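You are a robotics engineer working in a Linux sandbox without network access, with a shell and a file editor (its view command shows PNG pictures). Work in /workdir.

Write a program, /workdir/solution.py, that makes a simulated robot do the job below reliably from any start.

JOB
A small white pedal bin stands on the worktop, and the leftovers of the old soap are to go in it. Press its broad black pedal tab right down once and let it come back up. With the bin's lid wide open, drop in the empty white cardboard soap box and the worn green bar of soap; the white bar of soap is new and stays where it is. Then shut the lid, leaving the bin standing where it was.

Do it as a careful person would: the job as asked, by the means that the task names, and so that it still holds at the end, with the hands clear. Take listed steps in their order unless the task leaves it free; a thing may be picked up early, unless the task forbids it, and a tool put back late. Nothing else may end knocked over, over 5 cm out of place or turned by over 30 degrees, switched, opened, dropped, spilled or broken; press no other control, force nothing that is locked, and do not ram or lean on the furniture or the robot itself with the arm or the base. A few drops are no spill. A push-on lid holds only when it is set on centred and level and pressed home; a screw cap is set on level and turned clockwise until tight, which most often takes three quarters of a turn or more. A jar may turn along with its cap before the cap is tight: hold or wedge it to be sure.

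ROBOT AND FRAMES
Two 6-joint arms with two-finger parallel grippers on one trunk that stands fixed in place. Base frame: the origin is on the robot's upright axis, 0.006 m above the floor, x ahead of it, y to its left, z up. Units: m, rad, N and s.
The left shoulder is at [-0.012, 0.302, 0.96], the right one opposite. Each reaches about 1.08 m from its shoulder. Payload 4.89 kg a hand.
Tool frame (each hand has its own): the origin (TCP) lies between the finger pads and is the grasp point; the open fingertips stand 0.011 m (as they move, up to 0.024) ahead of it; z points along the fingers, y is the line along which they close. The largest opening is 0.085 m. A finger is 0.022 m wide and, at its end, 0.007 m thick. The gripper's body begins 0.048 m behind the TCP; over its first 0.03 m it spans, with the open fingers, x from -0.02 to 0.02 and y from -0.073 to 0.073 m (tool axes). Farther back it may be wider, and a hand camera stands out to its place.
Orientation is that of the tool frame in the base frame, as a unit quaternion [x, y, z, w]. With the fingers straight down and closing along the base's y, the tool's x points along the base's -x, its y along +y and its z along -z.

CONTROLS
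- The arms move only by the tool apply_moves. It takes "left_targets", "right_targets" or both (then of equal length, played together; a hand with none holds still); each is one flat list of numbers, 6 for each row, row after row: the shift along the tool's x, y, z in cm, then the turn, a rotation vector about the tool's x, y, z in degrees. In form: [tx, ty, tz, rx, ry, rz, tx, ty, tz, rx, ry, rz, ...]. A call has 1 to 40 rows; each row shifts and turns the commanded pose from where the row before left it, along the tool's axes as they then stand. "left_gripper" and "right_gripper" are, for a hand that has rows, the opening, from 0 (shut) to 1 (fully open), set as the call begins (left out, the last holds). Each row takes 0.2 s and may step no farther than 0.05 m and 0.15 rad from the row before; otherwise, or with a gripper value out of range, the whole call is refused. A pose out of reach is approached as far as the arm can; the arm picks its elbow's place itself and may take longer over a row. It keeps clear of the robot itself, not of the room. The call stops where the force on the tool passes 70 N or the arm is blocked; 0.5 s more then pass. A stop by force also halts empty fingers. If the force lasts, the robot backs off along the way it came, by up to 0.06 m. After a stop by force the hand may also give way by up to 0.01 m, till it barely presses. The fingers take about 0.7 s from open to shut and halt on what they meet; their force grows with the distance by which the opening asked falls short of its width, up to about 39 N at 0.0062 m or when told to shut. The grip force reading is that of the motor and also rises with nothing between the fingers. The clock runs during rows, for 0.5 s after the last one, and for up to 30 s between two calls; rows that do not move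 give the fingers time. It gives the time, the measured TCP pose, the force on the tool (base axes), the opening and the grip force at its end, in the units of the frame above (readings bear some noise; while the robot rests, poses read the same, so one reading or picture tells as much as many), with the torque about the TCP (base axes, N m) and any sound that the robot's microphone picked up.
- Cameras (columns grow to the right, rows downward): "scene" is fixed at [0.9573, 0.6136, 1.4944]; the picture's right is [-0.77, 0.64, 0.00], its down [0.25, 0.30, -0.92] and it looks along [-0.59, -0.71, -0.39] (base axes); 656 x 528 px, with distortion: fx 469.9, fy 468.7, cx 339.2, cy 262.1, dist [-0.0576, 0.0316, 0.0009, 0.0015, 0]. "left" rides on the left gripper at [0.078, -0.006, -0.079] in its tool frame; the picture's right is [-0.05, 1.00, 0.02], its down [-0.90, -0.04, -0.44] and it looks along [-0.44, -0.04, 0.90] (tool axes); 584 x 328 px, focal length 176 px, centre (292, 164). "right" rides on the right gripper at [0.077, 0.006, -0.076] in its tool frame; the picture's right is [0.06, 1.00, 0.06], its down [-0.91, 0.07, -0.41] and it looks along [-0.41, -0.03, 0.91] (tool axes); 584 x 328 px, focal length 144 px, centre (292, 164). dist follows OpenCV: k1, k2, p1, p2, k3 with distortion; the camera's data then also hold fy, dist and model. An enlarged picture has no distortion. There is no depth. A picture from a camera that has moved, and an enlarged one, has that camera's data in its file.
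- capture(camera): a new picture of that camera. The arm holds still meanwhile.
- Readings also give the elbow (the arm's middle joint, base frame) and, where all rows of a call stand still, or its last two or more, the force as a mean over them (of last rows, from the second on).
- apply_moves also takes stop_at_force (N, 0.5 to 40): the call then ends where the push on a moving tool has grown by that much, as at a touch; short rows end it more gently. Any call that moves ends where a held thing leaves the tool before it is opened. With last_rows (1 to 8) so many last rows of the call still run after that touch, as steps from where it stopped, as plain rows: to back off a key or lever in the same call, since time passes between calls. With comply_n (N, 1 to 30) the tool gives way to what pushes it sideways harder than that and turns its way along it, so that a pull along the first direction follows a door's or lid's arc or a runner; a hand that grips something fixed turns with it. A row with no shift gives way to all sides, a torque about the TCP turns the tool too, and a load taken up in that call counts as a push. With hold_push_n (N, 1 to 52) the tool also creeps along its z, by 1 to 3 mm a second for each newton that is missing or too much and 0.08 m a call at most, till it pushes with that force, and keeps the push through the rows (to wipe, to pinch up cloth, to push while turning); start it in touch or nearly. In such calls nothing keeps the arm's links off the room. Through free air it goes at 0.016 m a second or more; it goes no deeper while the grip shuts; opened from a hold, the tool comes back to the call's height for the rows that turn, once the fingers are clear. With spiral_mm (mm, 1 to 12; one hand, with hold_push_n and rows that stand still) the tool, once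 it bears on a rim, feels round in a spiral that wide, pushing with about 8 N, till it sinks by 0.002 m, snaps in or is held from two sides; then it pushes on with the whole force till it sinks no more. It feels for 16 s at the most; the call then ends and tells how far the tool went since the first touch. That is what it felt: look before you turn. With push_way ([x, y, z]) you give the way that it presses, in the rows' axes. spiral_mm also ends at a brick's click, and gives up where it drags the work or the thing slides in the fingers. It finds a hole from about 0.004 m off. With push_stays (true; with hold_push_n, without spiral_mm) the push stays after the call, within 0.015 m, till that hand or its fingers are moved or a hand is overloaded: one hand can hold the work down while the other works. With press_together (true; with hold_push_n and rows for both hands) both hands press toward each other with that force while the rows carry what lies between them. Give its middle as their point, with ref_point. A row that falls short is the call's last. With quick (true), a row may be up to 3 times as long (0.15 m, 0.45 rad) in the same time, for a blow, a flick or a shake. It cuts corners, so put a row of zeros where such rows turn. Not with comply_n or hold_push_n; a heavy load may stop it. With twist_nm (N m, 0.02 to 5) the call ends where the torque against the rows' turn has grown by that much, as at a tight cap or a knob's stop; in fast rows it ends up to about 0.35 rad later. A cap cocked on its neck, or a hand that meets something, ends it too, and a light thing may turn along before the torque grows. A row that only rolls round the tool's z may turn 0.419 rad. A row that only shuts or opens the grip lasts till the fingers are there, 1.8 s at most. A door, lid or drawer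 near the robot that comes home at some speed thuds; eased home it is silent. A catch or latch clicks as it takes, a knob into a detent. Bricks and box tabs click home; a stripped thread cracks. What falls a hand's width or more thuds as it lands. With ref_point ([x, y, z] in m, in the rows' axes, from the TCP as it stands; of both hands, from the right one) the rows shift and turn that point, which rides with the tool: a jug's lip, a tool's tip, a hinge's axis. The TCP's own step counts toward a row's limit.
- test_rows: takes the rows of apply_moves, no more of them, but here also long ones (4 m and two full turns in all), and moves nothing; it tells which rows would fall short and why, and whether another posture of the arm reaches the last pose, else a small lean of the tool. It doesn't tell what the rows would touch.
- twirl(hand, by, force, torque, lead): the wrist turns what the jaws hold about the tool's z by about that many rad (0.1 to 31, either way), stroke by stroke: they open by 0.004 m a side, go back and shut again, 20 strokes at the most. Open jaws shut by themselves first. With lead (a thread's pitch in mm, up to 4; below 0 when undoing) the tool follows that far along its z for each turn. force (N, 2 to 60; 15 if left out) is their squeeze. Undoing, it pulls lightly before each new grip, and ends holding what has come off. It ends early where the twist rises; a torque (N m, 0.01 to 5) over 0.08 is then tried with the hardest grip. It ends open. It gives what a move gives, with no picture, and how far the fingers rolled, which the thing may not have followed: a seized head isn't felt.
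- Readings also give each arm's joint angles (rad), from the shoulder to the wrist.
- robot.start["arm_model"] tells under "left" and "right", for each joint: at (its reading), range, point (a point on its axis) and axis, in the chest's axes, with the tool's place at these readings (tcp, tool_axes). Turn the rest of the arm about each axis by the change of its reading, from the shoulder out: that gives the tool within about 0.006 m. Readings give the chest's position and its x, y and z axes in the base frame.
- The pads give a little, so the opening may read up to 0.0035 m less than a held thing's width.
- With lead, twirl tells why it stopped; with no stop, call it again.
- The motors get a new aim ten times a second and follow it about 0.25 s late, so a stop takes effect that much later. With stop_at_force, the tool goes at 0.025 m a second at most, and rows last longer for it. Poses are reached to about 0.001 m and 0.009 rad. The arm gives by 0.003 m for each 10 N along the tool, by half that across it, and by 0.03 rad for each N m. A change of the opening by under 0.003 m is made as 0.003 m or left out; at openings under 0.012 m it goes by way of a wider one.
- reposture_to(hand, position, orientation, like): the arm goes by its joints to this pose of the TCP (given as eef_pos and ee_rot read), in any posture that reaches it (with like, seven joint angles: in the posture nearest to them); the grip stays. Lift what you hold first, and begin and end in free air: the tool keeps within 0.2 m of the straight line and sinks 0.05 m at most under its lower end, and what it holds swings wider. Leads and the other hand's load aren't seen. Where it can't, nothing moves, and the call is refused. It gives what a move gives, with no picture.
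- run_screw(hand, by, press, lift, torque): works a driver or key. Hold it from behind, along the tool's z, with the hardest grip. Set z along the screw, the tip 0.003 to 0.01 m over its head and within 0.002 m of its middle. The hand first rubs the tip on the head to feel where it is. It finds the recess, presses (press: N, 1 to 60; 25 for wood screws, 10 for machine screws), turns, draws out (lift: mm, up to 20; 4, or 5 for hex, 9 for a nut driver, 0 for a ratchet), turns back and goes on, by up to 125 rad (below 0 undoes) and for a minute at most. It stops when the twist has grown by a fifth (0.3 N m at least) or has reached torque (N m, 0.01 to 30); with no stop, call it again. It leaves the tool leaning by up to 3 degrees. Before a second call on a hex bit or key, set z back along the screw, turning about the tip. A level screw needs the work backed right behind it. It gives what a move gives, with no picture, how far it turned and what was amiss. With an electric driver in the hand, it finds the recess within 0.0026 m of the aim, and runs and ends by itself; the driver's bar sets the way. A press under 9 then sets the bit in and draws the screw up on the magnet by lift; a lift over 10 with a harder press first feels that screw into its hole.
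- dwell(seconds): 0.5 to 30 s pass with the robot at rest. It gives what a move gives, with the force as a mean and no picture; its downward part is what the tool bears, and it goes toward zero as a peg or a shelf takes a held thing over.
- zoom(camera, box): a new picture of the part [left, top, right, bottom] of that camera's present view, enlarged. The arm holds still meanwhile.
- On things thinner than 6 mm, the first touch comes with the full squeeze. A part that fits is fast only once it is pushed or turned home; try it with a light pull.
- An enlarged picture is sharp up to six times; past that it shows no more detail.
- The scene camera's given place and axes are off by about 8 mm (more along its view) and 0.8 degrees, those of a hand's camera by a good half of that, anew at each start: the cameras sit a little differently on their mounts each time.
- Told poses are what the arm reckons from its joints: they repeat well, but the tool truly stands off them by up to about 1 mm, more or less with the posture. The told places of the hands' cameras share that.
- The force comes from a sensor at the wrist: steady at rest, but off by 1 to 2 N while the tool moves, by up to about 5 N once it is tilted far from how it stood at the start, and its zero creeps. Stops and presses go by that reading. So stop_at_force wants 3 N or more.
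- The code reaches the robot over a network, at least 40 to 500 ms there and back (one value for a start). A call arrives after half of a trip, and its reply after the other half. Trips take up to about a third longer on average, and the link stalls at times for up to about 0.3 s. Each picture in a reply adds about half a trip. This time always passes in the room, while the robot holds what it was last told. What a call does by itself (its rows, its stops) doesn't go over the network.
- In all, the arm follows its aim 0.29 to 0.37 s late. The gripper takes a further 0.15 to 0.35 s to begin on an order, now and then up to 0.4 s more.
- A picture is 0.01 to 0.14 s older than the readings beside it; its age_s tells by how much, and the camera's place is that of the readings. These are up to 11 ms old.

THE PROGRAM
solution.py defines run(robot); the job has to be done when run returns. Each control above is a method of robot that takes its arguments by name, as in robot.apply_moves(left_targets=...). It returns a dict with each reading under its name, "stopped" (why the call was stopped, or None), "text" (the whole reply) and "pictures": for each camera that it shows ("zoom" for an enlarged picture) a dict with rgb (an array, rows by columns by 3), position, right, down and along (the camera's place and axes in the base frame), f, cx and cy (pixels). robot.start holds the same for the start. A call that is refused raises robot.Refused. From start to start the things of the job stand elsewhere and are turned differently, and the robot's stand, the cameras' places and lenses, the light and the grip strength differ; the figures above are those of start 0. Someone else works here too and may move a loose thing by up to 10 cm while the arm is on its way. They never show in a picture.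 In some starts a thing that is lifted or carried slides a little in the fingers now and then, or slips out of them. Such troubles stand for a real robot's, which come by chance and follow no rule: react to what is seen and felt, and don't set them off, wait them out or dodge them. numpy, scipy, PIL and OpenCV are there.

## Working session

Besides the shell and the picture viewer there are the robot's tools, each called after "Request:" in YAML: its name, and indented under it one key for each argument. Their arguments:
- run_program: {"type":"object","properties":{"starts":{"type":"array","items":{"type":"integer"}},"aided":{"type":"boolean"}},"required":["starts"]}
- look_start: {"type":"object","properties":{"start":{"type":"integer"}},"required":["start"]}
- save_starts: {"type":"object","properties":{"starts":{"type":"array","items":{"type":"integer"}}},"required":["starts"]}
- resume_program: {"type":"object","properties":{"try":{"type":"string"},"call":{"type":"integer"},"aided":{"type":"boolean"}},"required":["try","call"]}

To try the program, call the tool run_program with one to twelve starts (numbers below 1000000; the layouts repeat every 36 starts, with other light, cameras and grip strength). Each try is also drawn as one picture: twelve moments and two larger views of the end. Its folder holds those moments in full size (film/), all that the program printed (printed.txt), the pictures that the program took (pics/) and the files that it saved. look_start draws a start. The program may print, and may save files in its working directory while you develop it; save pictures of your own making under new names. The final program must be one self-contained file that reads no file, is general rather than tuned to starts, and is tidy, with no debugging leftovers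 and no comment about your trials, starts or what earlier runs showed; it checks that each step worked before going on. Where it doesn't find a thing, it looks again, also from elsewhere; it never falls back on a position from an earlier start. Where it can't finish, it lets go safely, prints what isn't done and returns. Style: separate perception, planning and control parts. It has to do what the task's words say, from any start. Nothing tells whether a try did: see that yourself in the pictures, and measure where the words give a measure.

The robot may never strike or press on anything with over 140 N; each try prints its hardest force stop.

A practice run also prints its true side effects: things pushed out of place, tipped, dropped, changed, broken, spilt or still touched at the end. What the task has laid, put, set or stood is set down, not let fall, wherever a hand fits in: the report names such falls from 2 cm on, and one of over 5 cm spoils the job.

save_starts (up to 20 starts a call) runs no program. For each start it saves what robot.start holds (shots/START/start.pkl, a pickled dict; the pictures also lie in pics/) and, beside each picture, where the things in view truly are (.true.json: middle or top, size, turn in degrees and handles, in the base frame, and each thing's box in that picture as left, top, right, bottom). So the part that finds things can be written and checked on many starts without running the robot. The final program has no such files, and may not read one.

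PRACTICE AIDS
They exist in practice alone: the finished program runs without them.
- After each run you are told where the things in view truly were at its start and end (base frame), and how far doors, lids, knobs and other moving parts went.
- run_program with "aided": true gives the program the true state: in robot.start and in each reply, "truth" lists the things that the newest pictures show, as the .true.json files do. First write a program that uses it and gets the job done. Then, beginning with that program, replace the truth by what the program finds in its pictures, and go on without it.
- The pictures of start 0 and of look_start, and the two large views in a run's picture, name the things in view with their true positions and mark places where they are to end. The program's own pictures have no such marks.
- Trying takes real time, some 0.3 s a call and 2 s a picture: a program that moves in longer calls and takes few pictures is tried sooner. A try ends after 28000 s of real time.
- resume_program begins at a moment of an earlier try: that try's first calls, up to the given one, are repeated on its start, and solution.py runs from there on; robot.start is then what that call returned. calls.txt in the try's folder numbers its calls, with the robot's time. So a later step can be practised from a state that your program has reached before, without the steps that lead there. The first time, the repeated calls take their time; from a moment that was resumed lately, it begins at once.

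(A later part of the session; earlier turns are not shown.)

```bash
cd /workdir && cat src/b_perception.py
```

```text
# =============================================================================
# Perception
# =============================================================================

STRONG_EDGE, FAINT_EDGE = 0.35, 0.05  # steps in log brightness: black on white, white on white


@dataclass(frozen=True)
class Outline:
    """Short straight pieces of a thing's edges.

    A piece that is `signed` runs clockwise round something dark in the picture;
    of the others it isn't known which side is the brighter.
    """

    ends: np.ndarray
    signed: np.ndarray

    @classmethod
    def along(cls, polyline, spacing, signed):
        run = np.r_[0, np.cumsum(np.linalg.norm(np.diff(polyline, axis=0), axis=1))]
        stations = np.linspace(0, run[-1], max(1, round(run[-1] / spacing)) + 1)
        points = np.column_stack([np.interp(stations, run, column) for column in np.transpose(polyline)])
        return cls(np.stack([points[:-1], points[1:]], axis=1), np.full(len(points) - 1, signed))

    @classmethod
    def joined(cls, outlines):
        return cls(np.concatenate([o.ends for o in outlines]), np.concatenate([o.signed for o in outlines]))

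    @property
    def middles(self):
        return self.ends.mean(axis=1)

    def without(self, hidden):
        return Outline(self.ends[~hidden], self.signed[~hidden])


@dataclass(frozen=True)
class Sighting:
    """Where a thing was seen, and how well (0 to 1) it matched."""

    frame: Frame
    score: float


def best_of(sightings, least=-np.inf):
    return max((s for s in sightings if s and s.score >= least), key=lambda s: s.score, default=None)


class View:
    """A picture without distortion, and the camera that took it."""

    def __init__(self, picture, shift=0.0):
        self.rgb = picture["rgb"]
        self.size = np.array(self.rgb.shape[1::-1])
        self.eye = np.asarray(picture["position"], float) + shift
        self.axes = np.column_stack([picture["right"], picture["down"], picture["along"]])
        self.focal = picture["f"]
        self.centre = np.array([picture["cx"], picture["cy"]]) - 0.5
        self.brightness = np.log(self.rgb.mean(axis=2, dtype=np.float32) + 8)
        self.white = np.percentile(self.brightness, 85)
        self.usable = np.pad(np.ones(self.size[::-1] - 4, np.float32), 2)
        self._slopes = {}

    def mask(self, points):
        """Leave out the part of the picture that a convex thing covers."""
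        points = points[self.depth(points) > 0.004]
        if len(points) > 2:
            cv2.fillConvexPoly(self.usable, cv2.convexHull(np.round(self.project(points)).astype(np.int32)), 0)
            self._slopes.clear()

    def mask_spheres(self, centres, radii):
        for centre, radius in zip(centres, radii):
            if self.depth(centre) > 0.01 and np.linalg.norm(centre - self.eye) > 1.8 * radius:
                self.mask(centre + circle(1.1 * radius, 0, 12) @ facing(centre - self.eye).T)

    def depth(self, points):
        return (points - self.eye) @ self.axes[:, 2]

    def project(self, points):
        seen = (points - self.eye) @ self.axes
        return self.centre + self.focal * seen[..., :2] / np.maximum(seen[..., 2:], 1e-3)

    def on_level(self, pixels, height):
        """Where the rays through these pixels meet the level plane at this height."""
        rays = (pixels - self.centre) / self.focal @ self.axes[:, :2].T + self.axes[:, 2]
        return self.eye + rays * (height - self.eye[2]) / np.minimum(rays[..., 2:], -1e-3)

    @staticmethod
    def sample(image, pixels):
        return ndimage.map_coordinates(image, [pixels[..., 1], pixels[..., 0]], order=1)

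    def shows(self, points):
        return (self.sample(self.usable, self.project(points)) > 0.5) & (self.depth(points) > 0.01)

    def darkness(self, points):
        """For those of the points that are in view: 0 on white things, even shaded ones, up to 1 on black ones."""
        shade = self.white - self.sample(self.brightness, self.project(points[self.shows(points)]))
        return np.clip((shade - 0.5) / 0.4, 0, 1)

    def slopes(self, blur):
        """The brightness gradient, scaled to read the height of a sharp step."""
        if blur not in self._slopes:
            smooth = cv2.GaussianBlur(self.brightness, (0, 0), blur)
            self._slopes[blur] = [cv2.Sobel(smooth, -1, dx, 1 - dx) * (0.31 * blur) * self.usable for dx in (1, 0)]
        return self._slopes[blur]

    def support(self, ends, signed, blur, step):
        """How well (-1 to 1) the picture shows an edge along each piece."""
        pixels = self.project(ends)
        start, run = pixels[..., :1, :], pixels[..., 1:, :] - pixels[..., :1, :]
        stations = start + run * np.linspace(0.06, 0.94, 8)[:, None]
        dx, dy = (self.sample(slope, stations) for slope in self.slopes(blur))
        along = unit(run + 1e-9)
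        across = ((dx * along[..., 1] - dy * along[..., 0]) / np.sqrt(step ** 2 + dx ** 2 + dy ** 2)).mean(axis=-1)
        return np.where(signed, across, np.abs(across))

    def weights(self, outline):
        """Each piece's share of the outline's length in the picture; less if little of the outline is in view."""
        shown = self.shows(outline.middles)
        lengths = shown * np.linalg.norm(np.diff(self.project(outline.ends), axis=1)[:, 0], axis=1)
        return lengths / max(lengths.sum(), 60.0) * min(1.0, 2 * shown.sum() / max(len(shown), 1))

    def match(self, outline, blur, step):
        return float(self.support(outline.ends, outline.signed, blur, step) @ self.weights(outline))

    def silhouette(self, points):
        """The closed line round a convex part, clockwise in the picture."""
        order = cv2.convexHull(self.project(points).astype(np.float32), returnPoints=False)[:, 0]
        return points[np.r_[order, order[0]]]

    def colours(self):
        """The colours as fractions of the picture's white, which the worktop or the bin supplies."""
        colours = cv2.GaussianBlur(self.rgb.astype(np.float32), (0, 0), 1.2)
        low, high = np.percentile(self.brightness, [70, 97])
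        return colours / np.median(colours[(self.brightness >= low) & (self.brightness <= high)], axis=0)

    def whiteness(self):
        """1 where the picture is white or a light grey, 0 where it is coloured or dark."""
        level = self.colours.mean(axis=-1)
        tint = np.ptp(self.colours, axis=-1) / (level + 0.05)
        return np.clip((0.24 - tint) / 0.1, 0, 1) * np.clip((level - 0.2) / 0.25, 0, 1)


def climb(score, steps, halvings=3):
    """The offset from zero at which `score`, which takes many offsets at once, peaks."""
    moves = np.unique(grid(*[(0, -step, step) for step in steps]), axis=0)
    moves = moves[np.argsort(np.count_nonzero(moves, axis=1), kind="stable")]
    offset = np.zeros(len(steps))
    for _ in range(halvings):
        for _ in range(8):
            best = int(np.argmax(score(offset + moves)))
            offset = offset + moves[best]
            if best == 0:
                break
        moves = moves / 2
    return offset


def align(view, outline_of, frame, step, slack, free_height=False):
    """Slide and turn a thing, known to about `slack`, until its outline lies on the picture's edges."""
    guess = frame
    for blur in (8.0, 4.0, 2.2, 1.3):
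        outline = outline_of(view, frame)
        weights = view.weights(outline)
        if not weights.any() or frame.distance(guess) > 4 * slack:
            return Sighting(guess, 0.0)
        middle = np.average(outline.middles, axis=0, weights=weights)
        stride = blur * view.depth(middle) / view.focal
        if stride > slack and blur > 2.2:
            continue
        slides = np.array([AHEAD, LEFTWARD, unit(middle - view.eye)])

        def score(offsets):
            spins = Rotation.from_rotvec(offsets[:, 3:] * UP).as_matrix()
            ends = np.einsum("nij,pej->npei", spins, outline.ends - frame.origin)
            ends += (frame.origin + offsets[:, :3] @ slides)[:, None, None]
            return view.support(ends, outline.signed, blur, step) @ weights

        offset = climb(score, stride * np.array([0.7, 0.7, 2.0 * free_height, 10.0]))
        frame = Frame(frame.origin + offset[:3] @ slides, turn(UP, offset[3]) @ frame.axes)
    return Sighting(frame, view.match(outline_of(view, frame), 1.3, step))


def peaks(scores, spread, count):
    """Flat indices of the highest local maxima."""
    tops = np.flatnonzero(scores == ndimage.maximum_filter(scores, spread))
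    return tops[np.argsort(-scores.ravel()[tops])[:count]]


# ---- The hand's camera ----

PAD_EDGES = np.array([  # of the open finger on the tool's +y side, y counted from the pad's face
    [(-0.011, 0, -0.026), (-0.011, 0, 0.006)], [(-0.008, 0, 0.011), (0.008, 0, 0.011)],
    [(0.011, 0, 0.006), (0.011, 0.0065, 0.006)], [(0.011, 0, 0.006), (0.011, 0, -0.030)],
    [(0.011, 0, -0.030), (0.011, 0.0065, -0.030)]])


def measure_camera_shift(view, tool, opening):
    """How far the camera truly sits from its told place (tool axes), from how it sees the open fingers."""
    outline = Outline.joined([Outline.along(tool.world(edge[::side] * [1, side, 1]), 0.008, True)
                              for side in (1, -1) for edge in PAD_EDGES + [0, opening / 2, 0]])
    weights = view.weights(outline)

    def score(shifts, blur):
        return view.support(outline.ends - (shifts @ view.axes.T)[:, None, None], True, blur, STRONG_EDGE) @ weights

    across = np.arange(-0.016, 0.0161, 0.002)
    trials = grid(across, across, np.arange(-0.030, 0.0301, 0.003))
    shift = trials[np.argmax(score(trials, 4.0))]
    for blur in (2.2, 1.3):
        shift = shift + climb(lambda offsets: score(shift + offsets, blur), [0.0008] * 3)
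    return Sighting(Frame(tool.axes.T @ view.axes @ shift, np.eye(3)), float(score(shift[None], 1.3)[0]))


# ---- The worktop ----

def brightening(views, lines):
    """How consistently the pictures get brighter from each line of points to the next."""
    total = 0.0
    for view in views:
        pixels = view.project(lines)
        slope = ndimage.gaussian_filter1d(view.sample(view.brightness, pixels), 1.5, axis=0, order=1)
        total += (np.tanh(8 * slope) * ndimage.minimum_filter1d(view.sample(view.usable, pixels), 15, axis=0)).mean(axis=1)
    return total


def find_worktop(views, height):
    """The middle of the worktop's front edge, with x toward the back wall, and its depth and half its width."""
    yaws, xs, ys = np.arange(-25, 25.1, 0.5) * DEGREE, np.arange(0.2, 1.35, 0.004), np.arange(-1.1, 1.1, 0.004)
    across = grid(xs, np.linspace(-0.55, 0.55, 45), [0]).reshape(len(xs), -1, 3)
    rises = np.array([brightening(views, Frame.level(height * UP, yaw).world(across)) for yaw in yaws])
    row, front = np.unravel_index(np.argmax(rises * (xs < 0.65)), rises.shape)
    back = np.argmin(rises[row] * (xs > xs[front] + 0.6))
    edge = Frame.level(xs[front] * heading(yaws[row]) + height * UP, yaws[row])
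    rises = brightening(views, edge.world(ys[:, None, None] * LEFTWARD + np.linspace(0.02, 0.3, 15)[:, None] * AHEAD))
    right, left = ys[np.argmax(rises * (ys < -0.6))], ys[np.argmin(rises * (ys > 0.6))]
    return edge.shifted(edge.axes[:, 1] * (left + right) / 2), xs[back] - xs[front], (left - right) / 2


# ---- The bin ----

LID_SURFACE = np.vstack([circle(BIN_RADIUS, LID_BOTTOM)] + [
    circle(BIN_RADIUS * np.cos(rise), LID_SHOULDER + (LID_TOP - LID_SHOULDER) * np.sin(rise))
    for rise in np.arange(0, 1.5, 0.2)])
BIN_PARTS = [("rings", np.vstack([circle(BIN_RADIUS, BAND_HEIGHT), circle(BIN_RADIUS, RIM_HEIGHT)])),
             ("rings", np.vstack([circle(BIN_RADIUS, 0), circle(BIN_RADIUS, FOOT_HEIGHT)])),
             ("pedal", rounded(PEDAL, 0.01)), ("hinge", corners(HINGE_BLOCK)),
             ("dome", LID_SURFACE), ("tab", rounded(LID_TAB, 0.005))]
BLACK_ON_BODY = np.vstack([grid((0.108, 0.122, 0.136), np.linspace(-0.034, 0.034, 5), [PEDAL[1, 2]]),
                           grid([HINGE_BLOCK[0, 0]], np.linspace(-0.025, 0.025, 4), (0.205, 0.215))])
BLACK_ON_LID = grid((0.101, 0.108), np.linspace(-0.027, 0.027, 5), LID_TAB[:, 2])
WHITE_ON_LID = np.vstack([circle(radius, level, 8) for radius in (0.02, 0.05) for level in (LID_BOTTOM - 0.001, 0.25)])


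def bin_bounds(lid_angle):
    """Points round the bin and all that its lid sweeps up to this angle, with some room to spare."""
    upright = Frame(np.zeros(3), np.eye(3))
    lids = [lid_frame(upright, angle).world(circle(0.13, LID_SHOULDER)) for angle in np.linspace(0, lid_angle, 3)]
    return np.vstack([circle(0.16, 0.0), *lids])


def mask_bin(view, frame, lid_angle):
    view.mask(frame.world(np.vstack([circle(BIN_RADIUS + 0.003, level) for level in (0, RIM_HEIGHT)])))
    for name, points in BIN_PARTS:
        padded = (points[:, None] + circle(0.003, 0, 4)).reshape(-1, 3)
        view.mask((lid_frame(frame, lid_angle) if name in ("dome", "tab") else frame).world(padded))


def behind_bin(points, eye, frame, lid_angle):
    lid = lid_frame(frame, lid_angle)
    return (behind_cylinder(frame.local(points), frame.local(eye), WALL_RADIUS - 0.0012, 0, RIM_HEIGHT)
            | behind_block(frame.local(points), frame.local(eye), PEDAL + [[0.003, 0.003, 0], [-0.003, -0.003, 0]])
            | behind_cylinder(lid.local(points), lid.local(eye), BIN_RADIUS - 0.001, LID_BOTTOM, LID_SHOULDER)
            | behind_cylinder(lid.local(points), lid.local(eye), 0.085, LID_SHOULDER, 0.246)
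            | behind_block(lid.local(points), lid.local(eye), LID_TAB + [[0.002, 0.002, 0], [-0.002, -0.002, 0]]))


def bin_outline(view, frame, lid_angle, parts=("rings", "dome", "pedal", "hinge", "tab")):
    """The visible edges of these parts; all but the lid's dome are black."""
    lid = lid_frame(frame, lid_angle)
    lines = [(view.silhouette((lid if name in ("dome", "tab") else frame).world(points)), name != "dome")
             for name, points in BIN_PARTS if name in parts]
    if "rings" in parts:
        lines.append((view.silhouette(frame.world(circle(WALL_RADIUS, FOOT_HEIGHT)))[::-1], True))
    outline = Outline.joined([Outline.along(line, 0.012, signed) for line, signed in lines])
    return outline.without(behind_bin(outline.middles, view.eye, frame, lid_angle))


def wrong_tones(view, frame, lid_angle):
    """How many of some points that should be black look white, and the other way round."""
    lid = lid_frame(frame, lid_angle)
    black, white = (view.darkness(points[~behind_bin(points, view.eye, frame, lid_angle)]) for points in
                    (np.vstack([frame.world(BLACK_ON_BODY), lid.world(BLACK_ON_LID)]), lid.world(WHITE_ON_LID)))
    return (1 - black).sum() + white.sum()


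def propose_bins(views, heights, count=3):
    """Places where a white drum seems to stand between two black rings."""
    xs, ys = np.arange(0.3, 0.95, 0.006), np.arange(-0.5, 0.5, 0.006)
    places = grid(xs, ys, heights)
    scores = np.zeros(len(places))
    for view in views:
        lines = cv2.morphologyEx(view.brightness, cv2.MORPH_BLACKHAT, np.ones((9, 9), np.uint8))
        lines = cv2.GaussianBlur(np.minimum(lines, 0.7), (0, 0), 1.5) * view.usable
        dark = np.clip(view.white - 0.5 - view.brightness, 0, 0.7) * view.usable
        bearing = np.arctan2(*(view.eye - places)[:, 1::-1].T)
        near_side = places[:, None] + BIN_RADIUS * heading(bearing[:, None] + np.linspace(-1.0, 1.0, 9))

        def mean_at(image, level):
            return view.sample(image, view.project(near_side + level * UP)).mean(axis=1)

        scores += mean_at(lines, FOOT_HEIGHT / 2) + mean_at(lines, (BAND_HEIGHT + RIM_HEIGHT) / 2)
        scores -= np.mean([mean_at(2 * lines + dark, level) for level in (0.09, 0.16)], axis=0)
    return places[peaks(scores.reshape(len(xs), len(ys), -1), 9, count)]


def fit_bin(views, frame, outline_of, free_height):
    """The mean of what the views that show the bin well make of it."""
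    fits = [align(view, outline_of, frame, STRONG_EDGE, 0.015, free_height) for view in views]
    best = best_of(fits)
    agreeing = [fit.frame for fit in fits if fit is best or fit.score >= 0.7 * best.score
                and fit.frame.distance(best.frame) < 0.025 and fit.frame.angle(best.frame) < 0.15]
    mean = Frame(np.mean([each.origin for each in agreeing], axis=0),
                 Rotation.from_matrix([each.axes for each in agreeing]).mean().as_matrix())
    return Sighting(mean, float(np.mean([fit.score for fit in fits])))


def refine_bin(views, frame, lid_angle, free_height=False):
    fit = fit_bin(views, frame, functools.partial(bin_outline, lid_angle=lid_angle), free_height)
    return Sighting(fit.frame, fit.score - 0.01 * np.mean([wrong_tones(view, fit.frame, lid_angle) for view in views]))


def find_bin(views, heights, lid_angle):
    """Find the bin's rings, then the turn that best puts pedal, tab and hinge on what is black."""
    rings = functools.partial(bin_outline, lid_angle=0.0, parts=("rings",))
    drum = best_of(fit_bin(views, Frame.level(place, 0.0), rings, len(heights) > 1)
                   for place in propose_bins(views, heights))

    def evidence(frame):
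        outlines = [bin_outline(view, frame, lid_angle, ("pedal", "hinge", "tab")) for view in views]
        return sum(view.support(outline.ends, True, 2.2, STRONG_EDGE).sum() - wrong_tones(view, frame, lid_angle)
                   for view, outline in zip(views, outlines))

    turned = max((Frame.level(drum.frame.origin, yaw) for yaw in np.arange(0, 360, 4) * DEGREE), key=evidence)
    return refine_bin(views, turned, lid_angle, len(heights) > 1)


def measure_lid(view, frame):
    """The lid's angle, or None where the picture doesn't tell."""
    body = functools.partial(bin_outline, lid_angle=0.0, parts=("rings", "hinge"))
    frame = Frame(align(view, body, frame, STRONG_EDGE, 0.012, free_height=True).frame.origin, frame.axes)

    def score(angle, blur):
        outline = bin_outline(view, frame, angle, ("dome", "tab"))
        return view.match(outline, blur, STRONG_EDGE / 2) - 0.02 * wrong_tones(view, frame, angle)

    rough = max(np.arange(0, 98, 2) * DEGREE, key=lambda angle: score(angle, 4.0))
    fine = max(rough + np.arange(-2, 2.1, 0.5) * DEGREE, key=lambda angle: score(angle, 2.2))
    return fine if view.match(bin_outline(view, frame, fine, ("dome", "tab")), 2.2, STRONG_EDGE / 2) > 0.25 else None


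# ---- The soap box ----

BOX_EDGES = [(a, b) for a, b in itertools.combinations(corners(BOX_BODY), 2) if np.count_nonzero(a != b) == 1]
BOX_END_EDGES = [corners(BOX_BODY)[[1, 3]], *itertools.pairwise(FLAP_FOLD.world(corners(FLAP)[[0, 4, 6, 2]] * [1, 1, 0]))]
BOX_PIECES = Outline.joined([Outline.along(np.array(edge), 0.02, False)  # what tells the ends apart counts double
                             for edge in BOX_EDGES + 2 * BOX_END_EDGES])
BOX_LYING = (np.eye(3),)
BOX_TUMBLED = (turn(AHEAD, np.pi / 2), turn(AHEAD, -np.pi / 2), turn(LEFTWARD, -np.pi / 2),
               turn(LEFTWARD, -6.5 * DEGREE) @ turn(AHEAD, np.pi))


def box_outline(view, frame):
    outline = Outline(frame.world(BOX_PIECES.ends), BOX_PIECES.signed)
    flap = frame.carrying(FLAP_FOLD)
    return outline.without(behind_block(frame.local(outline.middles), frame.local(view.eye), BOX_BODY)
                           | behind_block(flap.local(outline.middles), flap.local(view.eye), FLAP))


def level_patch(view, region, height, cell):
    """A region (x and y ranges) of a level plane as a picture: its points and their pixels in the view."""
    xs, ys = (np.arange(low, high, cell) for low, high in region)
    points = grid(xs, ys, [height]).reshape(len(xs), len(ys), 3)
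    return points, view.project(points)


def propose_rectangles(view, region, height, half, count, cell=0.002):
    """Frames at which a level rectangle with these half sides is white and has an edge along each side."""
    points, pixels = level_patch(view, region, height, cell)
    blur = max(0.7, 0.5 * cell * view.focal / (view.eye[2] - height))
    patch = view.sample(cv2.GaussianBlur(view.brightness, (0, 0), blur), pixels)
    slopes = np.stack([ndimage.gaussian_filter(patch, 1.0, order=order) for order in ((1, 0), (0, 1))], axis=-1)
    slopes /= np.sqrt((slopes ** 2).sum(axis=-1, keepdims=True) + (FAINT_EDGE / 3) ** 2)
    slopes *= ndimage.minimum_filter(view.sample(view.usable, pixels), 7)[..., None]
    yaws = np.arange(0, 180, 4) * DEGREE
    scores = np.zeros((len(yaws),) + patch.shape, np.float32)
    for (layer, yaw), axis in itertools.product(enumerate(yaws), (0, 1)):
        across, along = turn(UP, yaw)[:2, axis], turn(UP, yaw)[:2, 1 - axis]
        reach = int(half[1 - axis] / cell)
        stroke = np.zeros((2 * reach + 1,) * 2, np.float32)
        np.add.at(stroke, tuple(np.round(reach + np.outer(along, np.arange(-reach, reach + 1))).astype(int)), 1)
        edge = np.sqrt(np.abs(cv2.filter2D(slopes @ across.astype(np.float32), -1, stroke / stroke.sum())))
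        for sign in (1, -1):
            rows, columns = sign * across * half[axis] / cell
            scores[layer] += cv2.warpAffine(edge, np.array([[1, 0, columns], [0, 1, rows]]), patch.shape[::-1])
    scores *= ndimage.uniform_filter(view.sample(view.whiteness, pixels), int(1.6 * min(half[:2]) / cell))
    best_yaw = yaws[scores.argmax(axis=0)].ravel()
    return [Frame.level(points.reshape(-1, 3)[i], best_yaw[i]) for i in peaks(scores.max(axis=0), 9, count)]


def fit_box(view, frame):
    fit = align(view, box_outline, frame, FAINT_EDGE, 0.004)
    inside = view.project(fit.frame.world(grid(*np.linspace(-0.8, 0.8, 4) * BOX_HALF[:, None])))
    in_view = view.shows(fit.frame.world(BOX_PIECES.middles)).mean()
    return Sighting(fit.frame, fit.score * view.sample(view.whiteness, inside).mean() * min(1.0, in_view / 0.85))


def find_box(view, region, height, tumbled):
    """The best match for the box in a region of the worktop; if it has tumbled, it may rest on any side."""
    fits = []
    for attitude in BOX_LYING + BOX_TUMBLED * tumbled:
        half = np.abs(np.round(attitude)) @ BOX_HALF
        middle = -(BOX_PIECES.ends @ attitude.T)[..., 2].min()
        guesses = [Frame(top.origin - half[2] * UP, top.axes @ turn(UP, flip) @ attitude)
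                   for top in propose_rectangles(view, region, height + middle + half[2], half, 8) for flip in (0, np.pi)]
        guesses.sort(key=lambda frame: -view.match(box_outline(view, frame), 2.2, FAINT_EDGE))
        fits += [fit_box(view, frame) for frame in guesses[:5]]
    best = best_of(fits).frame
    by_a_flap = FLAP_REACH * best.axes[:, 0] * [1, 1, 0]
    return best_of(fit_box(view, Frame(best.origin + shift * by_a_flap, turn(UP, flip) @ best.axes))
                   for shift in (-1, 0, 1) for flip in (0, np.pi))


# ---- The green soap ----

def green_mask(view):
    red, green, blue = np.moveaxis(view.colours, -1, 0)
    mask = (green > 1.3 * red + 0.015) & (green > 1.15 * blue + 0.015) & (view.usable > 0)
    return cv2.morphologyEx(mask.astype(np.uint8), cv2.MORPH_OPEN, np.ones((3, 3), np.uint8))


def find_soap(view, region, height, tumbled):
    """The green patch in a region of the worktop that best has the soap's size."""
    sightings = []
    for contour in cv2.findContours(green_mask(view), cv2.RETR_EXTERNAL, cv2.CHAIN_APPROX_SIMPLE)[0]:
        hull = cv2.convexHull(contour)
        if cv2.contourArea(contour) < max(40, 0.7 * cv2.contourArea(hull)):
            continue
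        rim = view.on_level(hull[:, 0].astype(float), height + SOAP_HALF[2])
        moments = cv2.moments(rim[:, :2].astype(np.float32) * 1000)
        middle = np.array([moments["m10"], moments["m01"]]) / max(moments["m00"], 1e-9) / 1000
        yaw = np.arctan2(2 * moments["mu11"], moments["mu20"] - moments["mu02"]) / 2
        frame = Frame.level([*middle, height + SOAP_HALF[2]], yaw)
        misfit = np.abs(np.ptp(frame.local(rim), axis=0)[:2] / (2 * SOAP_HALF[:2]) - 1).max()
        if all(low <= value <= high for value, (low, high) in zip(middle, region)):
            sightings.append(Sighting(frame, 1 - 2 * misfit))
    return best_of(sightings)


# ---- The jug ----

def jug_outline(view, frame):
    """The rim, the foot and the flanks, which all show, as the jug is clear."""
    rim, foot = frame.world(circle(JUG_RADIUS, JUG_HEIGHT)), frame.world(circle(JUG_FOOT_RADIUS, 0))
    return Outline.joined([Outline.along(view.silhouette(points), 0.018, False) for points in (rim, np.vstack([rim, foot]))])


def find_jug(view, region, height):
    """The best match for the jug.  Its outline keeps its shape over each small square of the region."""
    offsets = grid(*[np.arange(-0.018, 0.02, 0.004)] * 2, [0])
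    guesses = []
    for place in grid(*(np.arange(low, high + 0.04, 0.04) for low, high in region), [height]):
        outline = jug_outline(view, Frame.level(place, 0.0))
        inside = place + offsets[:, None] + np.vstack([circle(0.03, level, 6) for level in (0.01, 0.06, 0.12)])
        scores = view.support(outline.ends + offsets[:, None, None], False, 2.2, FAINT_EDGE) @ view.weights(outline)
        scores *= view.sample(view.whiteness * view.usable, view.project(inside)).mean(axis=1)
        guesses.append(Sighting(Frame.level(place + offsets[scores.argmax()], 0.0), scores.max()))
    return best_of(guesses)


# ---- The things to throw away ----

def white_mask(view):
    return view.colours.min(axis=-1) > 0.3


def area_in_bin(view, mask, frame):
    """How much of the bin's floor, seen through its mouth, a mask covers."""
    pixels = np.argwhere(mask * view.usable)[:, ::-1]
    at_rim = frame.local(view.on_level(pixels, frame.origin[2] + RIM_HEIGHT))
    count = np.count_nonzero(np.hypot(at_rim[:, 0], at_rim[:, 1]) < MOUTH_RADIUS - 0.012)
    return count * (view.depth(frame.world(0.04 * UP)) / view.focal) ** 2


@dataclass(frozen=True, eq=False)
class Item:
    """How a thing is recognised and held."""

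    name: str
    half: np.ndarray
    overhang: float  # beyond its body, along its x
    squeeze: float  # by which the opening asked falls short of its width
    find: Callable
    mask: Callable
    least_area: float  # of the mask in the bin that shows it lying there


BOX = Item("the soap box", BOX_HALF, FLAP_REACH, 0.003, find_box, white_mask, 16e-4)
SOAP = Item("the green soap", SOAP_HALF, 0.0, 0.004, find_soap, green_mask, 2e-4)
```

```bash
cd /workdir && cat src/c_planning.py
```

```text
# =============================================================================
# Planning
# =============================================================================

# The right arm; the left one is its mirror image at the same joint angles.
SHOULDER = np.array([0.06, -0.42, 0.96])
UPPER_ARM, FOREARM, WRIST_OFFSET, WRIST_LINK, HAND_LENGTH = 0.425, 0.392, 0.134, 0.100, 0.242
JOINT_RANGE = np.array([[-1.3, -1.2, 0.3, -1.0, 0.4, -2.9], [1.8, 1.8, 2.65, 4.6, 2.75, 2.9]])
JOINTS_ASIDE = np.array([-0.5, -0.2, 1.1, 0.9, 1.57, 0.0])
JOINT_LEVERS = np.array([0.7, 0.7, 0.55, 0.3, 0.27, 0.11])
FINGERS_DOWN = np.diag([1.0, -1.0, -1.0])
CAMERA_PLACE, CLEAR_SIGHT = np.array([0.08, 0.0, -0.08]), unit(np.array([-0.14, 0.0, 1.0]))
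PAD_SPHERES = 16
LID_EDGE_SPOTS = [(x, y, LID_BOTTOM) for x, y in ((0.096, 0), (0.06, 0.052), (0.06, -0.052), (0.036, 0.072), (0.036, -0.072))]

# Room left for the things that aren't located one by one.
LOW_CLUTTER, TALL_CLUTTER, BACK_WALL_CLUTTER, SIDE_WALL_CLUTTER = 0.045, 0.13, 0.17, 0.06
WORKING_GAP, TRAVEL_GAP = 0.006, 0.03
HOVER_HEIGHT = TALL_CLUTTER + TRAVEL_GAP


class Setback(Exception):
    """A step of the job can't be planned, or didn't work."""


def hand_spheres(opening):
    """Spheres (x, y, z, radius) that fill the hand, in its tool frame; the pads come first."""
    tip, half = tip_reach(opening), opening / 2
    knuckle = -0.064 - 0.023 * opening / FULL_OPENING
    quarter = [(0.005, half + 0.002, tip - back, 0.006) for back in (0.006, 0.015, 0.024, 0.033)]
    quarter += [(0.012, half + 0.008, tip - 0.045, 0.009), (0.006, half + 0.026, tip - 0.051, 0.009),
                (0.010, half / 2 + 0.011, tip / 2 - 0.061, 0.012)]
    side = [(0, half / 2 + 0.041, (tip - 0.051 + knuckle) / 2, 0.013), (0, 0.055, knuckle, 0.014)]
    body = [(0, 0, -0.09, 0.04), (0, 0, -0.125, 0.042), (0, 0, -0.16, 0.044), (0, 0, -0.2, 0.044),
            (0, 0, -0.255, 0.053), (0.087, 0, -0.092, 0.026), (0.055, 0, -0.115, 0.025), (-0.04, 0, -0.095, 0.026)]
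    return np.array([(x * a, y * b, z, r) for x, y, z, r in quarter for a in (1, -1) for b in (1, -1)]
                    + [(x, y * b, z, r) for x, y, z, r in side for b in (1, -1)] + body)


def placed(points, origins, axes):
    """The same points in each of many frames."""
    return origins[..., None, :] + points @ np.swapaxes(axes, -1, -2)


@dataclass(frozen=True)
class Arm:
    """An arm's state and kinematics.  The methods take any number of postures or poses at once."""

    hand: str
    joints: np.ndarray
    opening: float
    load: np.ndarray  # spheres in the tool frame

    @property
    def mirror(self):
        return np.array([1.0, -SIDE[self.hand], 1.0])

    def _chain(self, joints):
        pan, lift, bend, pitch, yaw, roll = np.moveaxis(joints[..., None], -2, 0)
        out, across = heading(pan[..., 0]), heading(pan[..., 0] + np.pi / 2)
        elbow = SHOULDER + UPPER_ARM * (np.sin(lift) * out + np.cos(lift) * UP)
        wrist = elbow + FOREARM * (np.sin(lift + bend) * out + np.cos(lift + bend) * UP)
        link = np.cos(lift + bend - pitch) * out - np.sin(lift + bend - pitch) * UP
        z = np.cos(yaw) * across + np.sin(yaw) * np.cross(across, link)
        x = -np.cos(roll) * link - np.sin(roll) * np.cross(z, link)
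        return [part * self.mirror for part in (elbow, wrist, across, link, x, z)]

    def pose(self, joints):
        """The tool's origin and axes."""
        _, wrist, across, link, x, z = self._chain(joints)
        origin = wrist + WRIST_OFFSET * across + WRIST_LINK * link + HAND_LENGTH * z
        return origin, np.stack([x, np.cross(z, x), z], axis=-1)

    def posture(self, origins, axes):
        """The joint angles that give these tool poses; NaN where they are out of reach."""
        x, z = axes[..., 0] * self.mirror, axes[..., 2] * self.mirror
        centre = origins * self.mirror - HAND_LENGTH * z - SHOULDER
        spread = np.maximum(np.hypot(centre[..., 0], centre[..., 1]), WRIST_OFFSET)
        pan = np.arctan2(centre[..., 1], centre[..., 0]) - np.arcsin(WRIST_OFFSET / spread)
        out, across = heading(pan), heading(pan + np.pi / 2)
        link = unit(np.cross(z, across) + 1e-12)
        wrist = centre - WRIST_LINK * link
        reach, rise = dot(wrist, out), wrist[..., 2]
        bend = np.arccos(np.clip((reach ** 2 + rise ** 2 - UPPER_ARM ** 2 - FOREARM ** 2)
                                 / (2 * UPPER_ARM * FOREARM), -1, 1))
        lift = np.arctan2(reach, rise) - np.arctan2(FOREARM * np.sin(bend), UPPER_ARM + FOREARM * np.cos(bend))
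        pitch = lift + bend - np.arctan2(-link[..., 2], dot(link, out))
        roll = np.arctan2(-dot(x, np.cross(z, link)), -dot(x, link))
        joints = np.stack([pan, lift, bend, pitch, np.arccos(np.clip(dot(z, across), -1, 1)), roll], axis=-1)
        return np.where(leeway(joints)[..., None] > 0, joints, np.nan)

    def spheres(self, joints):
        """The centres and the radii of spheres that fill the hand, its load and the arm."""
        elbow, wrist, across, link, _, _ = self._chain(joints)
        shoulder = SHOULDER * self.mirror
        limbs = [(wrist + WRIST_OFFSET * across + share * link, 0.05) for share in (-0.015, 0.045)]
        limbs += [(wrist + share * across, 0.05) for share in (-0.015, 0.03, 0.08)]
        limbs += [(wrist + share * (elbow - wrist), 0.048) for share in np.linspace(0.12, 0.84, 7)]
        limbs += [(elbow + share * across, 0.07) for share in (0.01, 0.08, 0.15)]
        limbs += [(elbow + WRIST_OFFSET * across + share * (shoulder - elbow), 0.065) for share in (0.2, 0.4, 0.6, 0.8)]
        carried = np.vstack([hand_spheres(self.opening), self.load])
        centres = [placed(carried[:, :3], *self.pose(joints)), np.stack([centre for centre, _ in limbs], axis=-2)]
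        return np.concatenate(centres, axis=-2), np.r_[carried[:, 3], [radius for _, radius in limbs]]


def leeway(joints):
    """The least angle that any joint has left to its limit."""
    return np.minimum(joints - JOINT_RANGE[0], JOINT_RANGE[1] - joints).min(axis=-1)


def sweep(change):
    """About how far a change of the joint angles moves the hand."""
    return np.linalg.norm(change * JOINT_LEVERS, axis=-1)


def leaning(frame, about_x, about_y, rolls):
    """Tool axes that point down, rolled and then leant about a frame's x and y (degrees), and the leans (rad)."""
    angles = grid(about_x, about_y, rolls) * DEGREE
    turns = Rotation.from_rotvec(angles * [1, 1, 0]) * Rotation.from_rotvec(angles * UP)
    return frame.axes @ turns.as_matrix() @ FINGERS_DOWN, angles[:, :2]


def lowest_tip(opening, axes):
    """The lowest point of the fingers, from the TCP."""
    pads = hand_spheres(opening)[:PAD_SPHERES]
    bottoms = placed(pads[:, :3], np.zeros(3), axes) - pads[:, 3:] * UP
    return bottoms[np.arange(len(axes)), bottoms[..., 2].argmin(axis=1)]


@dataclass(frozen=True)
class Scene:
    """What is known of the room."""

    worktop: Frame  # the middle of its front edge, x toward the wall
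    depth: float
    half_width: float
    bin: Frame
    lid_angle: float = 0.0
    jugs: tuple = ()

    @property
    def height(self):
        return self.worktop.origin[2]

    def lid_distance(self, points, least, most):
        """Distance to all that the lid sweeps between two angles."""
        x, y, z = np.moveaxis(self.bin.local(points) - HINGE, -1, 0)
        angle = np.clip(np.arctan2(z - x, z + x) + np.pi / 4, least, most)
        shut = HINGE + np.stack([x * np.cos(angle) + z * np.sin(angle), y, z * np.cos(angle) - x * np.sin(angle)], -1)
        tiers = ((BIN_RADIUS, LID_SHOULDER), (0.086, 0.25), (0.06, LID_TOP))
        return np.min([block_distance(shut, LID_TAB)]
                      + [tube_distance(shut, radius, LID_BOTTOM, top) for radius, top in tiers], axis=0)

    def distance(self, points, clutter, handled=None):
        """Distance to the nearest solid, apart from the "pedal" or the "lid" while that is handled."""
        inward, aside, height = np.moveaxis(self.worktop.local(points), -1, 0)
        at_bin = self.bin.local(points)
        distances = [outside_by(-inward, height - clutter),
                     self.depth - BACK_WALL_CLUTTER - inward, self.half_width - SIDE_WALL_CLUTTER - np.abs(aside),
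                     tube_distance(at_bin, BIN_RADIUS, 0, RIM_HEIGHT, MOUTH_RADIUS), block_distance(at_bin, HINGE_BLOCK)]
        distances += [tube_distance(points - jug, JUG_RADIUS, 0, JUG_HEIGHT) for jug in self.jugs]
        if handled != "pedal":
            distances.append(block_distance(at_bin, PEDAL))
        if handled != "lid":
            lid_reach = LID_ON_PEDAL + 0.1 if handled == "pedal" else self.lid_angle
            distances.append(self.lid_distance(points, self.lid_angle, lid_reach))
        return np.min(distances, axis=0)


@dataclass(frozen=True)
class Plan:
    """Tool poses to pass through in straight lines, and the arm's postures there."""

    hand: str
    poses: list
    postures: np.ndarray
    cost: float


def cheapest(plans, purpose):
    if not plans:
        raise Setback(f"there is no room to {purpose}")
    return min(plans, key=lambda plan: plan.cost)


@dataclass(frozen=True)
class Planner:
    """Plans for one arm while the other stands still.  Plans come as lists, which are empty if nothing works."""

    scene: Scene
    arm: Arm
    other: Arm

    def with_opening(self, opening):
        return replace(self, arm=replace(self.arm, opening=opening))

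    def _distance(self, points, clutter, handled=None):
        centres, radii = self.other.spheres(self.other.joints)
        to_other = (cdist(points.reshape(-1, 3), centres) - radii).min(axis=1).reshape(points.shape[:-1])
        return np.minimum(self.scene.distance(points, clutter, handled), to_other - 0.02)

    def travel_gap(self, joints):
        centres, radii = self.arm.spheres(joints)
        return (self._distance(centres, TALL_CLUTTER) - radii).min(axis=-1)

    def working_gap(self, joints, handled=None):
        """Like travel_gap, but the fingers need only half the room, and may go down among the low things."""
        centres, radii = self.arm.spheres(joints)
        fingers = radii < 0.02
        gaps = self._distance(centres, np.where(fingers, -0.05, LOW_CLUTTER), handled) - radii
        return (gaps * np.where(fingers, 2, 1)).min(axis=-1)

    def _rank(self, waypoints, axes, costs, gap_of, least_gap=WORKING_GAP):
        """The best of many candidates, each with fixed axes, that are in reach and clear all the way."""
        origins = np.stack(waypoints, axis=1)
        postures = self.arm.posture(origins, axes[:, None])
        usable = np.flatnonzero(np.nan_to_num(np.ptp(postures, axis=1), nan=np.inf).max(axis=1) < 1.5)
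        if not len(usable):
            return []
        origins, axes, postures = origins[usable], axes[usable], postures[usable]
        spare = gap_of(postures).min(axis=1) - least_gap
        costs = (costs[usable] + 1.5 * np.exp(-np.maximum(spare, 0) / 0.012)
                 + 0.6 * np.exp(-leeway(postures).min(axis=1) / 0.15) + 0.4 * sweep(postures[:, 0] - self.arm.joints))
        return [Plan(self.arm.hand, [Frame(origin, axes[i]) for origin in origins[i]], postures[i], costs[i])
                for i in sorted(np.flatnonzero(spare > 0), key=costs.__getitem__)[:1]]

    def route(self, goal):
        """Postures that lead to the goal in free air; a load stays over the worktop if it can."""
        ends = np.array([self.arm.joints, goal])
        end_gaps = self.travel_gap(ends)
        random = np.random.default_rng(0)
        vias = ends[0] + random.random((900, 1)) * (ends[1] - ends[0])
        vias += random.normal(size=vias.shape) * random.uniform(0.1, 0.5, (len(vias), 1))
        nodes = np.vstack([ends, vias[(leeway(vias) > 0) & (self.travel_gap(vias) > TRAVEL_GAP + 0.01)][:200]])
        lengths = sweep(nodes[:, None] - nodes)

        def inward(joints):
            return self.scene.worktop.local(self.arm.pose(joints)[0])[..., 0].min()

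        @functools.cache
        def leg(first, last):
            """How far inside the front edge the hand stays between two nodes; NaN if it isn't clear."""
            path = np.linspace(nodes[first], nodes[last], 2 + int(lengths[first, last] / 0.015))
            needed = np.minimum((end_gaps - 0.003 + 0.1 * sweep(path[:, None] - ends)).min(axis=1), TRAVEL_GAP)
            return inward(path) if (self.travel_gap(path) >= needed).all() else np.nan

        totals = lengths[0][:, None] + lengths + lengths[1] + 0.1 * (lengths > 0)
        for limit in ([min(inward(ends) - 0.01, 0.15)] if len(self.arm.load) else []) + [-np.inf]:
            for a, b in zip(*np.unravel_index(np.argsort(totals, axis=None)[:12000], totals.shape)):
                if leg(0, a) > limit and leg(b, 1) > limit and leg(a, b) > limit:
                    return nodes[list(dict.fromkeys((0, a, b, 1)))]
        raise Setback(f"the {self.arm.hand} arm finds no free way")

    def look(self, target, distance, side=UP, freedom=20):
        """A pose whose camera has the target in free sight, from within `freedom` degrees of a side."""
        leans = np.linspace(-freedom, freedom, 5) * DEGREE
        sides = Rotation.from_rotvec(grid(leans, leans, [0]) @ facing(side).T).apply(unit(side))
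        sight_lines = target + sides[:, None] * np.linspace(0.45 * distance, distance, 8)[:, None]
        hidden = np.exp(-np.maximum(self._distance(sight_lines, 0.0).min(axis=1), 0) / 0.04)
        side_costs = 2 * hidden + np.linalg.norm(sides - unit(side), axis=1)
        axes, _ = leaning(self.scene.worktop, range(-60, 61, 15), range(-60, 61, 15), range(0, 360, 30))
        off_centre = np.linalg.norm((np.einsum("si,aij->saj", -sides, axes) - CLEAR_SIGHT) * [1, 0.3, 0.3], axis=-1)
        which_side, which_axes = np.nonzero(off_centre < 0.14)
        axes = axes[which_axes]
        origins = target + distance * sides[which_side] - axes @ CAMERA_PLACE
        costs = side_costs[which_side] + 2 * off_centre[which_side, which_axes]
        return self._rank([origins], axes, costs, self.travel_gap, 0.02)

    def press(self):
        """Poses of the shut fingers: hovering, just over the pedal, and with it right down."""
        shut = self.with_opening(0.0)
        axes, leans = leaning(self.scene.bin, range(-50, 51, 10), range(10, 41, 5), range(0, 360, 15))
        touch = self.scene.bin.world([0.123, 0, PEDAL[1, 2]] - 0.012 * leans[:, :1] * LEFTWARD) - lowest_tip(0.0, axes)
        over = touch + 0.015 * UP
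        hover = over + axes[:, :, 2] / axes[:, 2:, 2] * (HOVER_HEIGHT - PEDAL[1, 2])
        return shut._rank([hover, over, touch - PEDAL_STROKE * UP], axes, np.abs(leans) @ [0.7, 1.0],
                          lambda joints: shut.working_gap(joints, "pedal"))

    def swing(self, angles):
        """Poses of the shut fingers: clear of the lid, just off it, and then pushing its edge to each angle."""
        shut, raising = self.with_opening(0.0), angles[-1] > angles[0]
        axes, leans = leaning(self.scene.bin, range(-75, 76, 15), range(-75, 76, 15), range(0, 360, 30))
        pads = hand_spheres(0.0)[:PAD_SPHERES]

        def away(angle):
            return lid_frame(self.scene.bin, angle).axes[:, 2] * (-1 if raising else 1)

        def touching(spot, angle):
            origins = lid_frame(self.scene.bin, angle).world(spot) + 0.04 * away(angle) - pads[0, 2] * axes[:, :, 2]
            for _ in range(2):
                gaps = self.scene.lid_distance(placed(pads[:, :3], origins, axes), angle, angle) - pads[:, 3]
                origins = origins - gaps.min(axis=1)[:, None] * away(angle)
            return origins

        def gap_of(joints):
            centres, radii = shut.arm.spheres(joints)
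            most = np.r_[angles[0], angles[0], angles][:, None]
            gaps = self.scene.lid_distance(centres, most if raising else 0.0, most) - radii
            gaps[:, 2:, :PAD_SPHERES] = np.inf
            return np.minimum((gaps * np.where(radii < 0.02, 2, 1)).min(axis=-1), shut.working_gap(joints, "lid"))

        plans = []
        for spot in LID_EDGE_SPOTS:
            pushes = [touching(spot, angle) for angle in angles]
            off = pushes[0] + 0.02 * away(angles[0])
            clear = off + 0.02 * away(angles[0]) - 0.05 * axes[:, :, 2]
            plans += shut._rank([clear, off, *pushes], axes, 0.2 * np.linalg.norm(leans, axis=1) - 6 * spot[0], gap_of)
        return plans

    def grasp(self, item, frame):
        """Poses of the open hand: hovering, halfway down, and round the item."""
        grip, half = grip_of(item, frame)
        opened = self.with_opening(loose_opening(2 * half[1]))
        axes, leans = leaning(grip, (-24, -12, 0, 12, 24), range(-45, 46, 15), (0, 180))
        costs = np.abs(leans) @ [2.5, 1.0]
        tip_height = self.scene.height + max(0.003, 2 * half[2] - 0.025)
        plans = []
        for along in (0.0, -0.015, 0.015):
            held = grip.world([along, 0, 0]) * [1, 1, 0] + (tip_height - lowest_tip(2 * half[1], axes)[:, 2:]) * UP
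            lift = UP - axes[:, :, 2]
            lift *= (self.scene.height + HOVER_HEIGHT + 0.01 - tip_height) / lift[:, 2:]
            plans += opened._rank([held + lift, held + lift / 2, held], axes, costs + 20 * abs(along), opened.working_gap)
        return plans

    def drop(self):
        """Poses with the load over the bin's mouth, and as deep in it as the hand has room for."""
        axes, leans = leaning(self.scene.bin, range(-45, 46, 15), range(-45, 46, 15), range(0, 360, 20))
        centred = self.scene.bin.world([0, 0, RIM_HEIGHT]) - axes @ self.arm.load[:, :3].mean(axis=0)
        opened = self.with_opening(loose_opening(self.arm.opening))
        plans = []
        for height in (-0.015, 0.005, 0.03, 0.055):
            costs = 0.8 * np.linalg.norm(leans, axis=1) + 14 * height
            plans += opened._rank([centred + 0.07 * UP, centred + height * UP], axes, costs, opened.travel_gap, 0.008)
        return plans


def raising_angles(raised):
    """Where the lid is held, halfway, where it is caught should it sink back, and ever farther pushes."""
    holding, catching = raised - 2 * DEGREE, 84 * DEGREE
    return np.r_[holding, (holding + catching) / 2, catching, np.array([93, 95, 97]) * DEGREE]


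def plan_opening(planners):
    """The press of the pedal that best leaves the other hand room to take the lid over."""
    options = []
    for planner in planners:
        aside = replace(planner.other, joints=JOINTS_ASIDE)
        for press in replace(planner, other=aside).press():
            presser = replace(planner.arm, joints=press.postures[1], opening=0.0)
            helping = Planner(replace(planner.scene, lid_angle=LID_ON_PEDAL), planner.other, presser)
            options += [replace(press, cost=press.cost + swing.cost)
                        for swing in helping.swing(raising_angles(LID_ON_PEDAL))]
    return cheapest(options, "work the pedal and the lid")


def loose_opening(width):
    return min(width + 0.026, FULL_OPENING)


def grip_of(item, frame):
    """A level frame whose y crosses the item where it is narrowest as it lies, and the item's half sizes in it."""
    upright = int(np.argmax(np.abs(frame.axes[2])))
    long, short = (axis for axis in range(3) if axis != upright)
    return Frame.level(frame.origin, np.arctan2(*frame.axes[1::-1, long])), item.half[[long, short, upright]]


def load_spheres(item, frame):
    """Spheres that fill an item whose frame is given."""
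    radius = item.half[2]
    x, y = item.half[:2] - 0.7 * radius
    centres = frame.world(grid((-x, 0, x + item.overhang), (-y, y), [0]))
    return np.column_stack([centres, np.full(len(centres), radius)])
```

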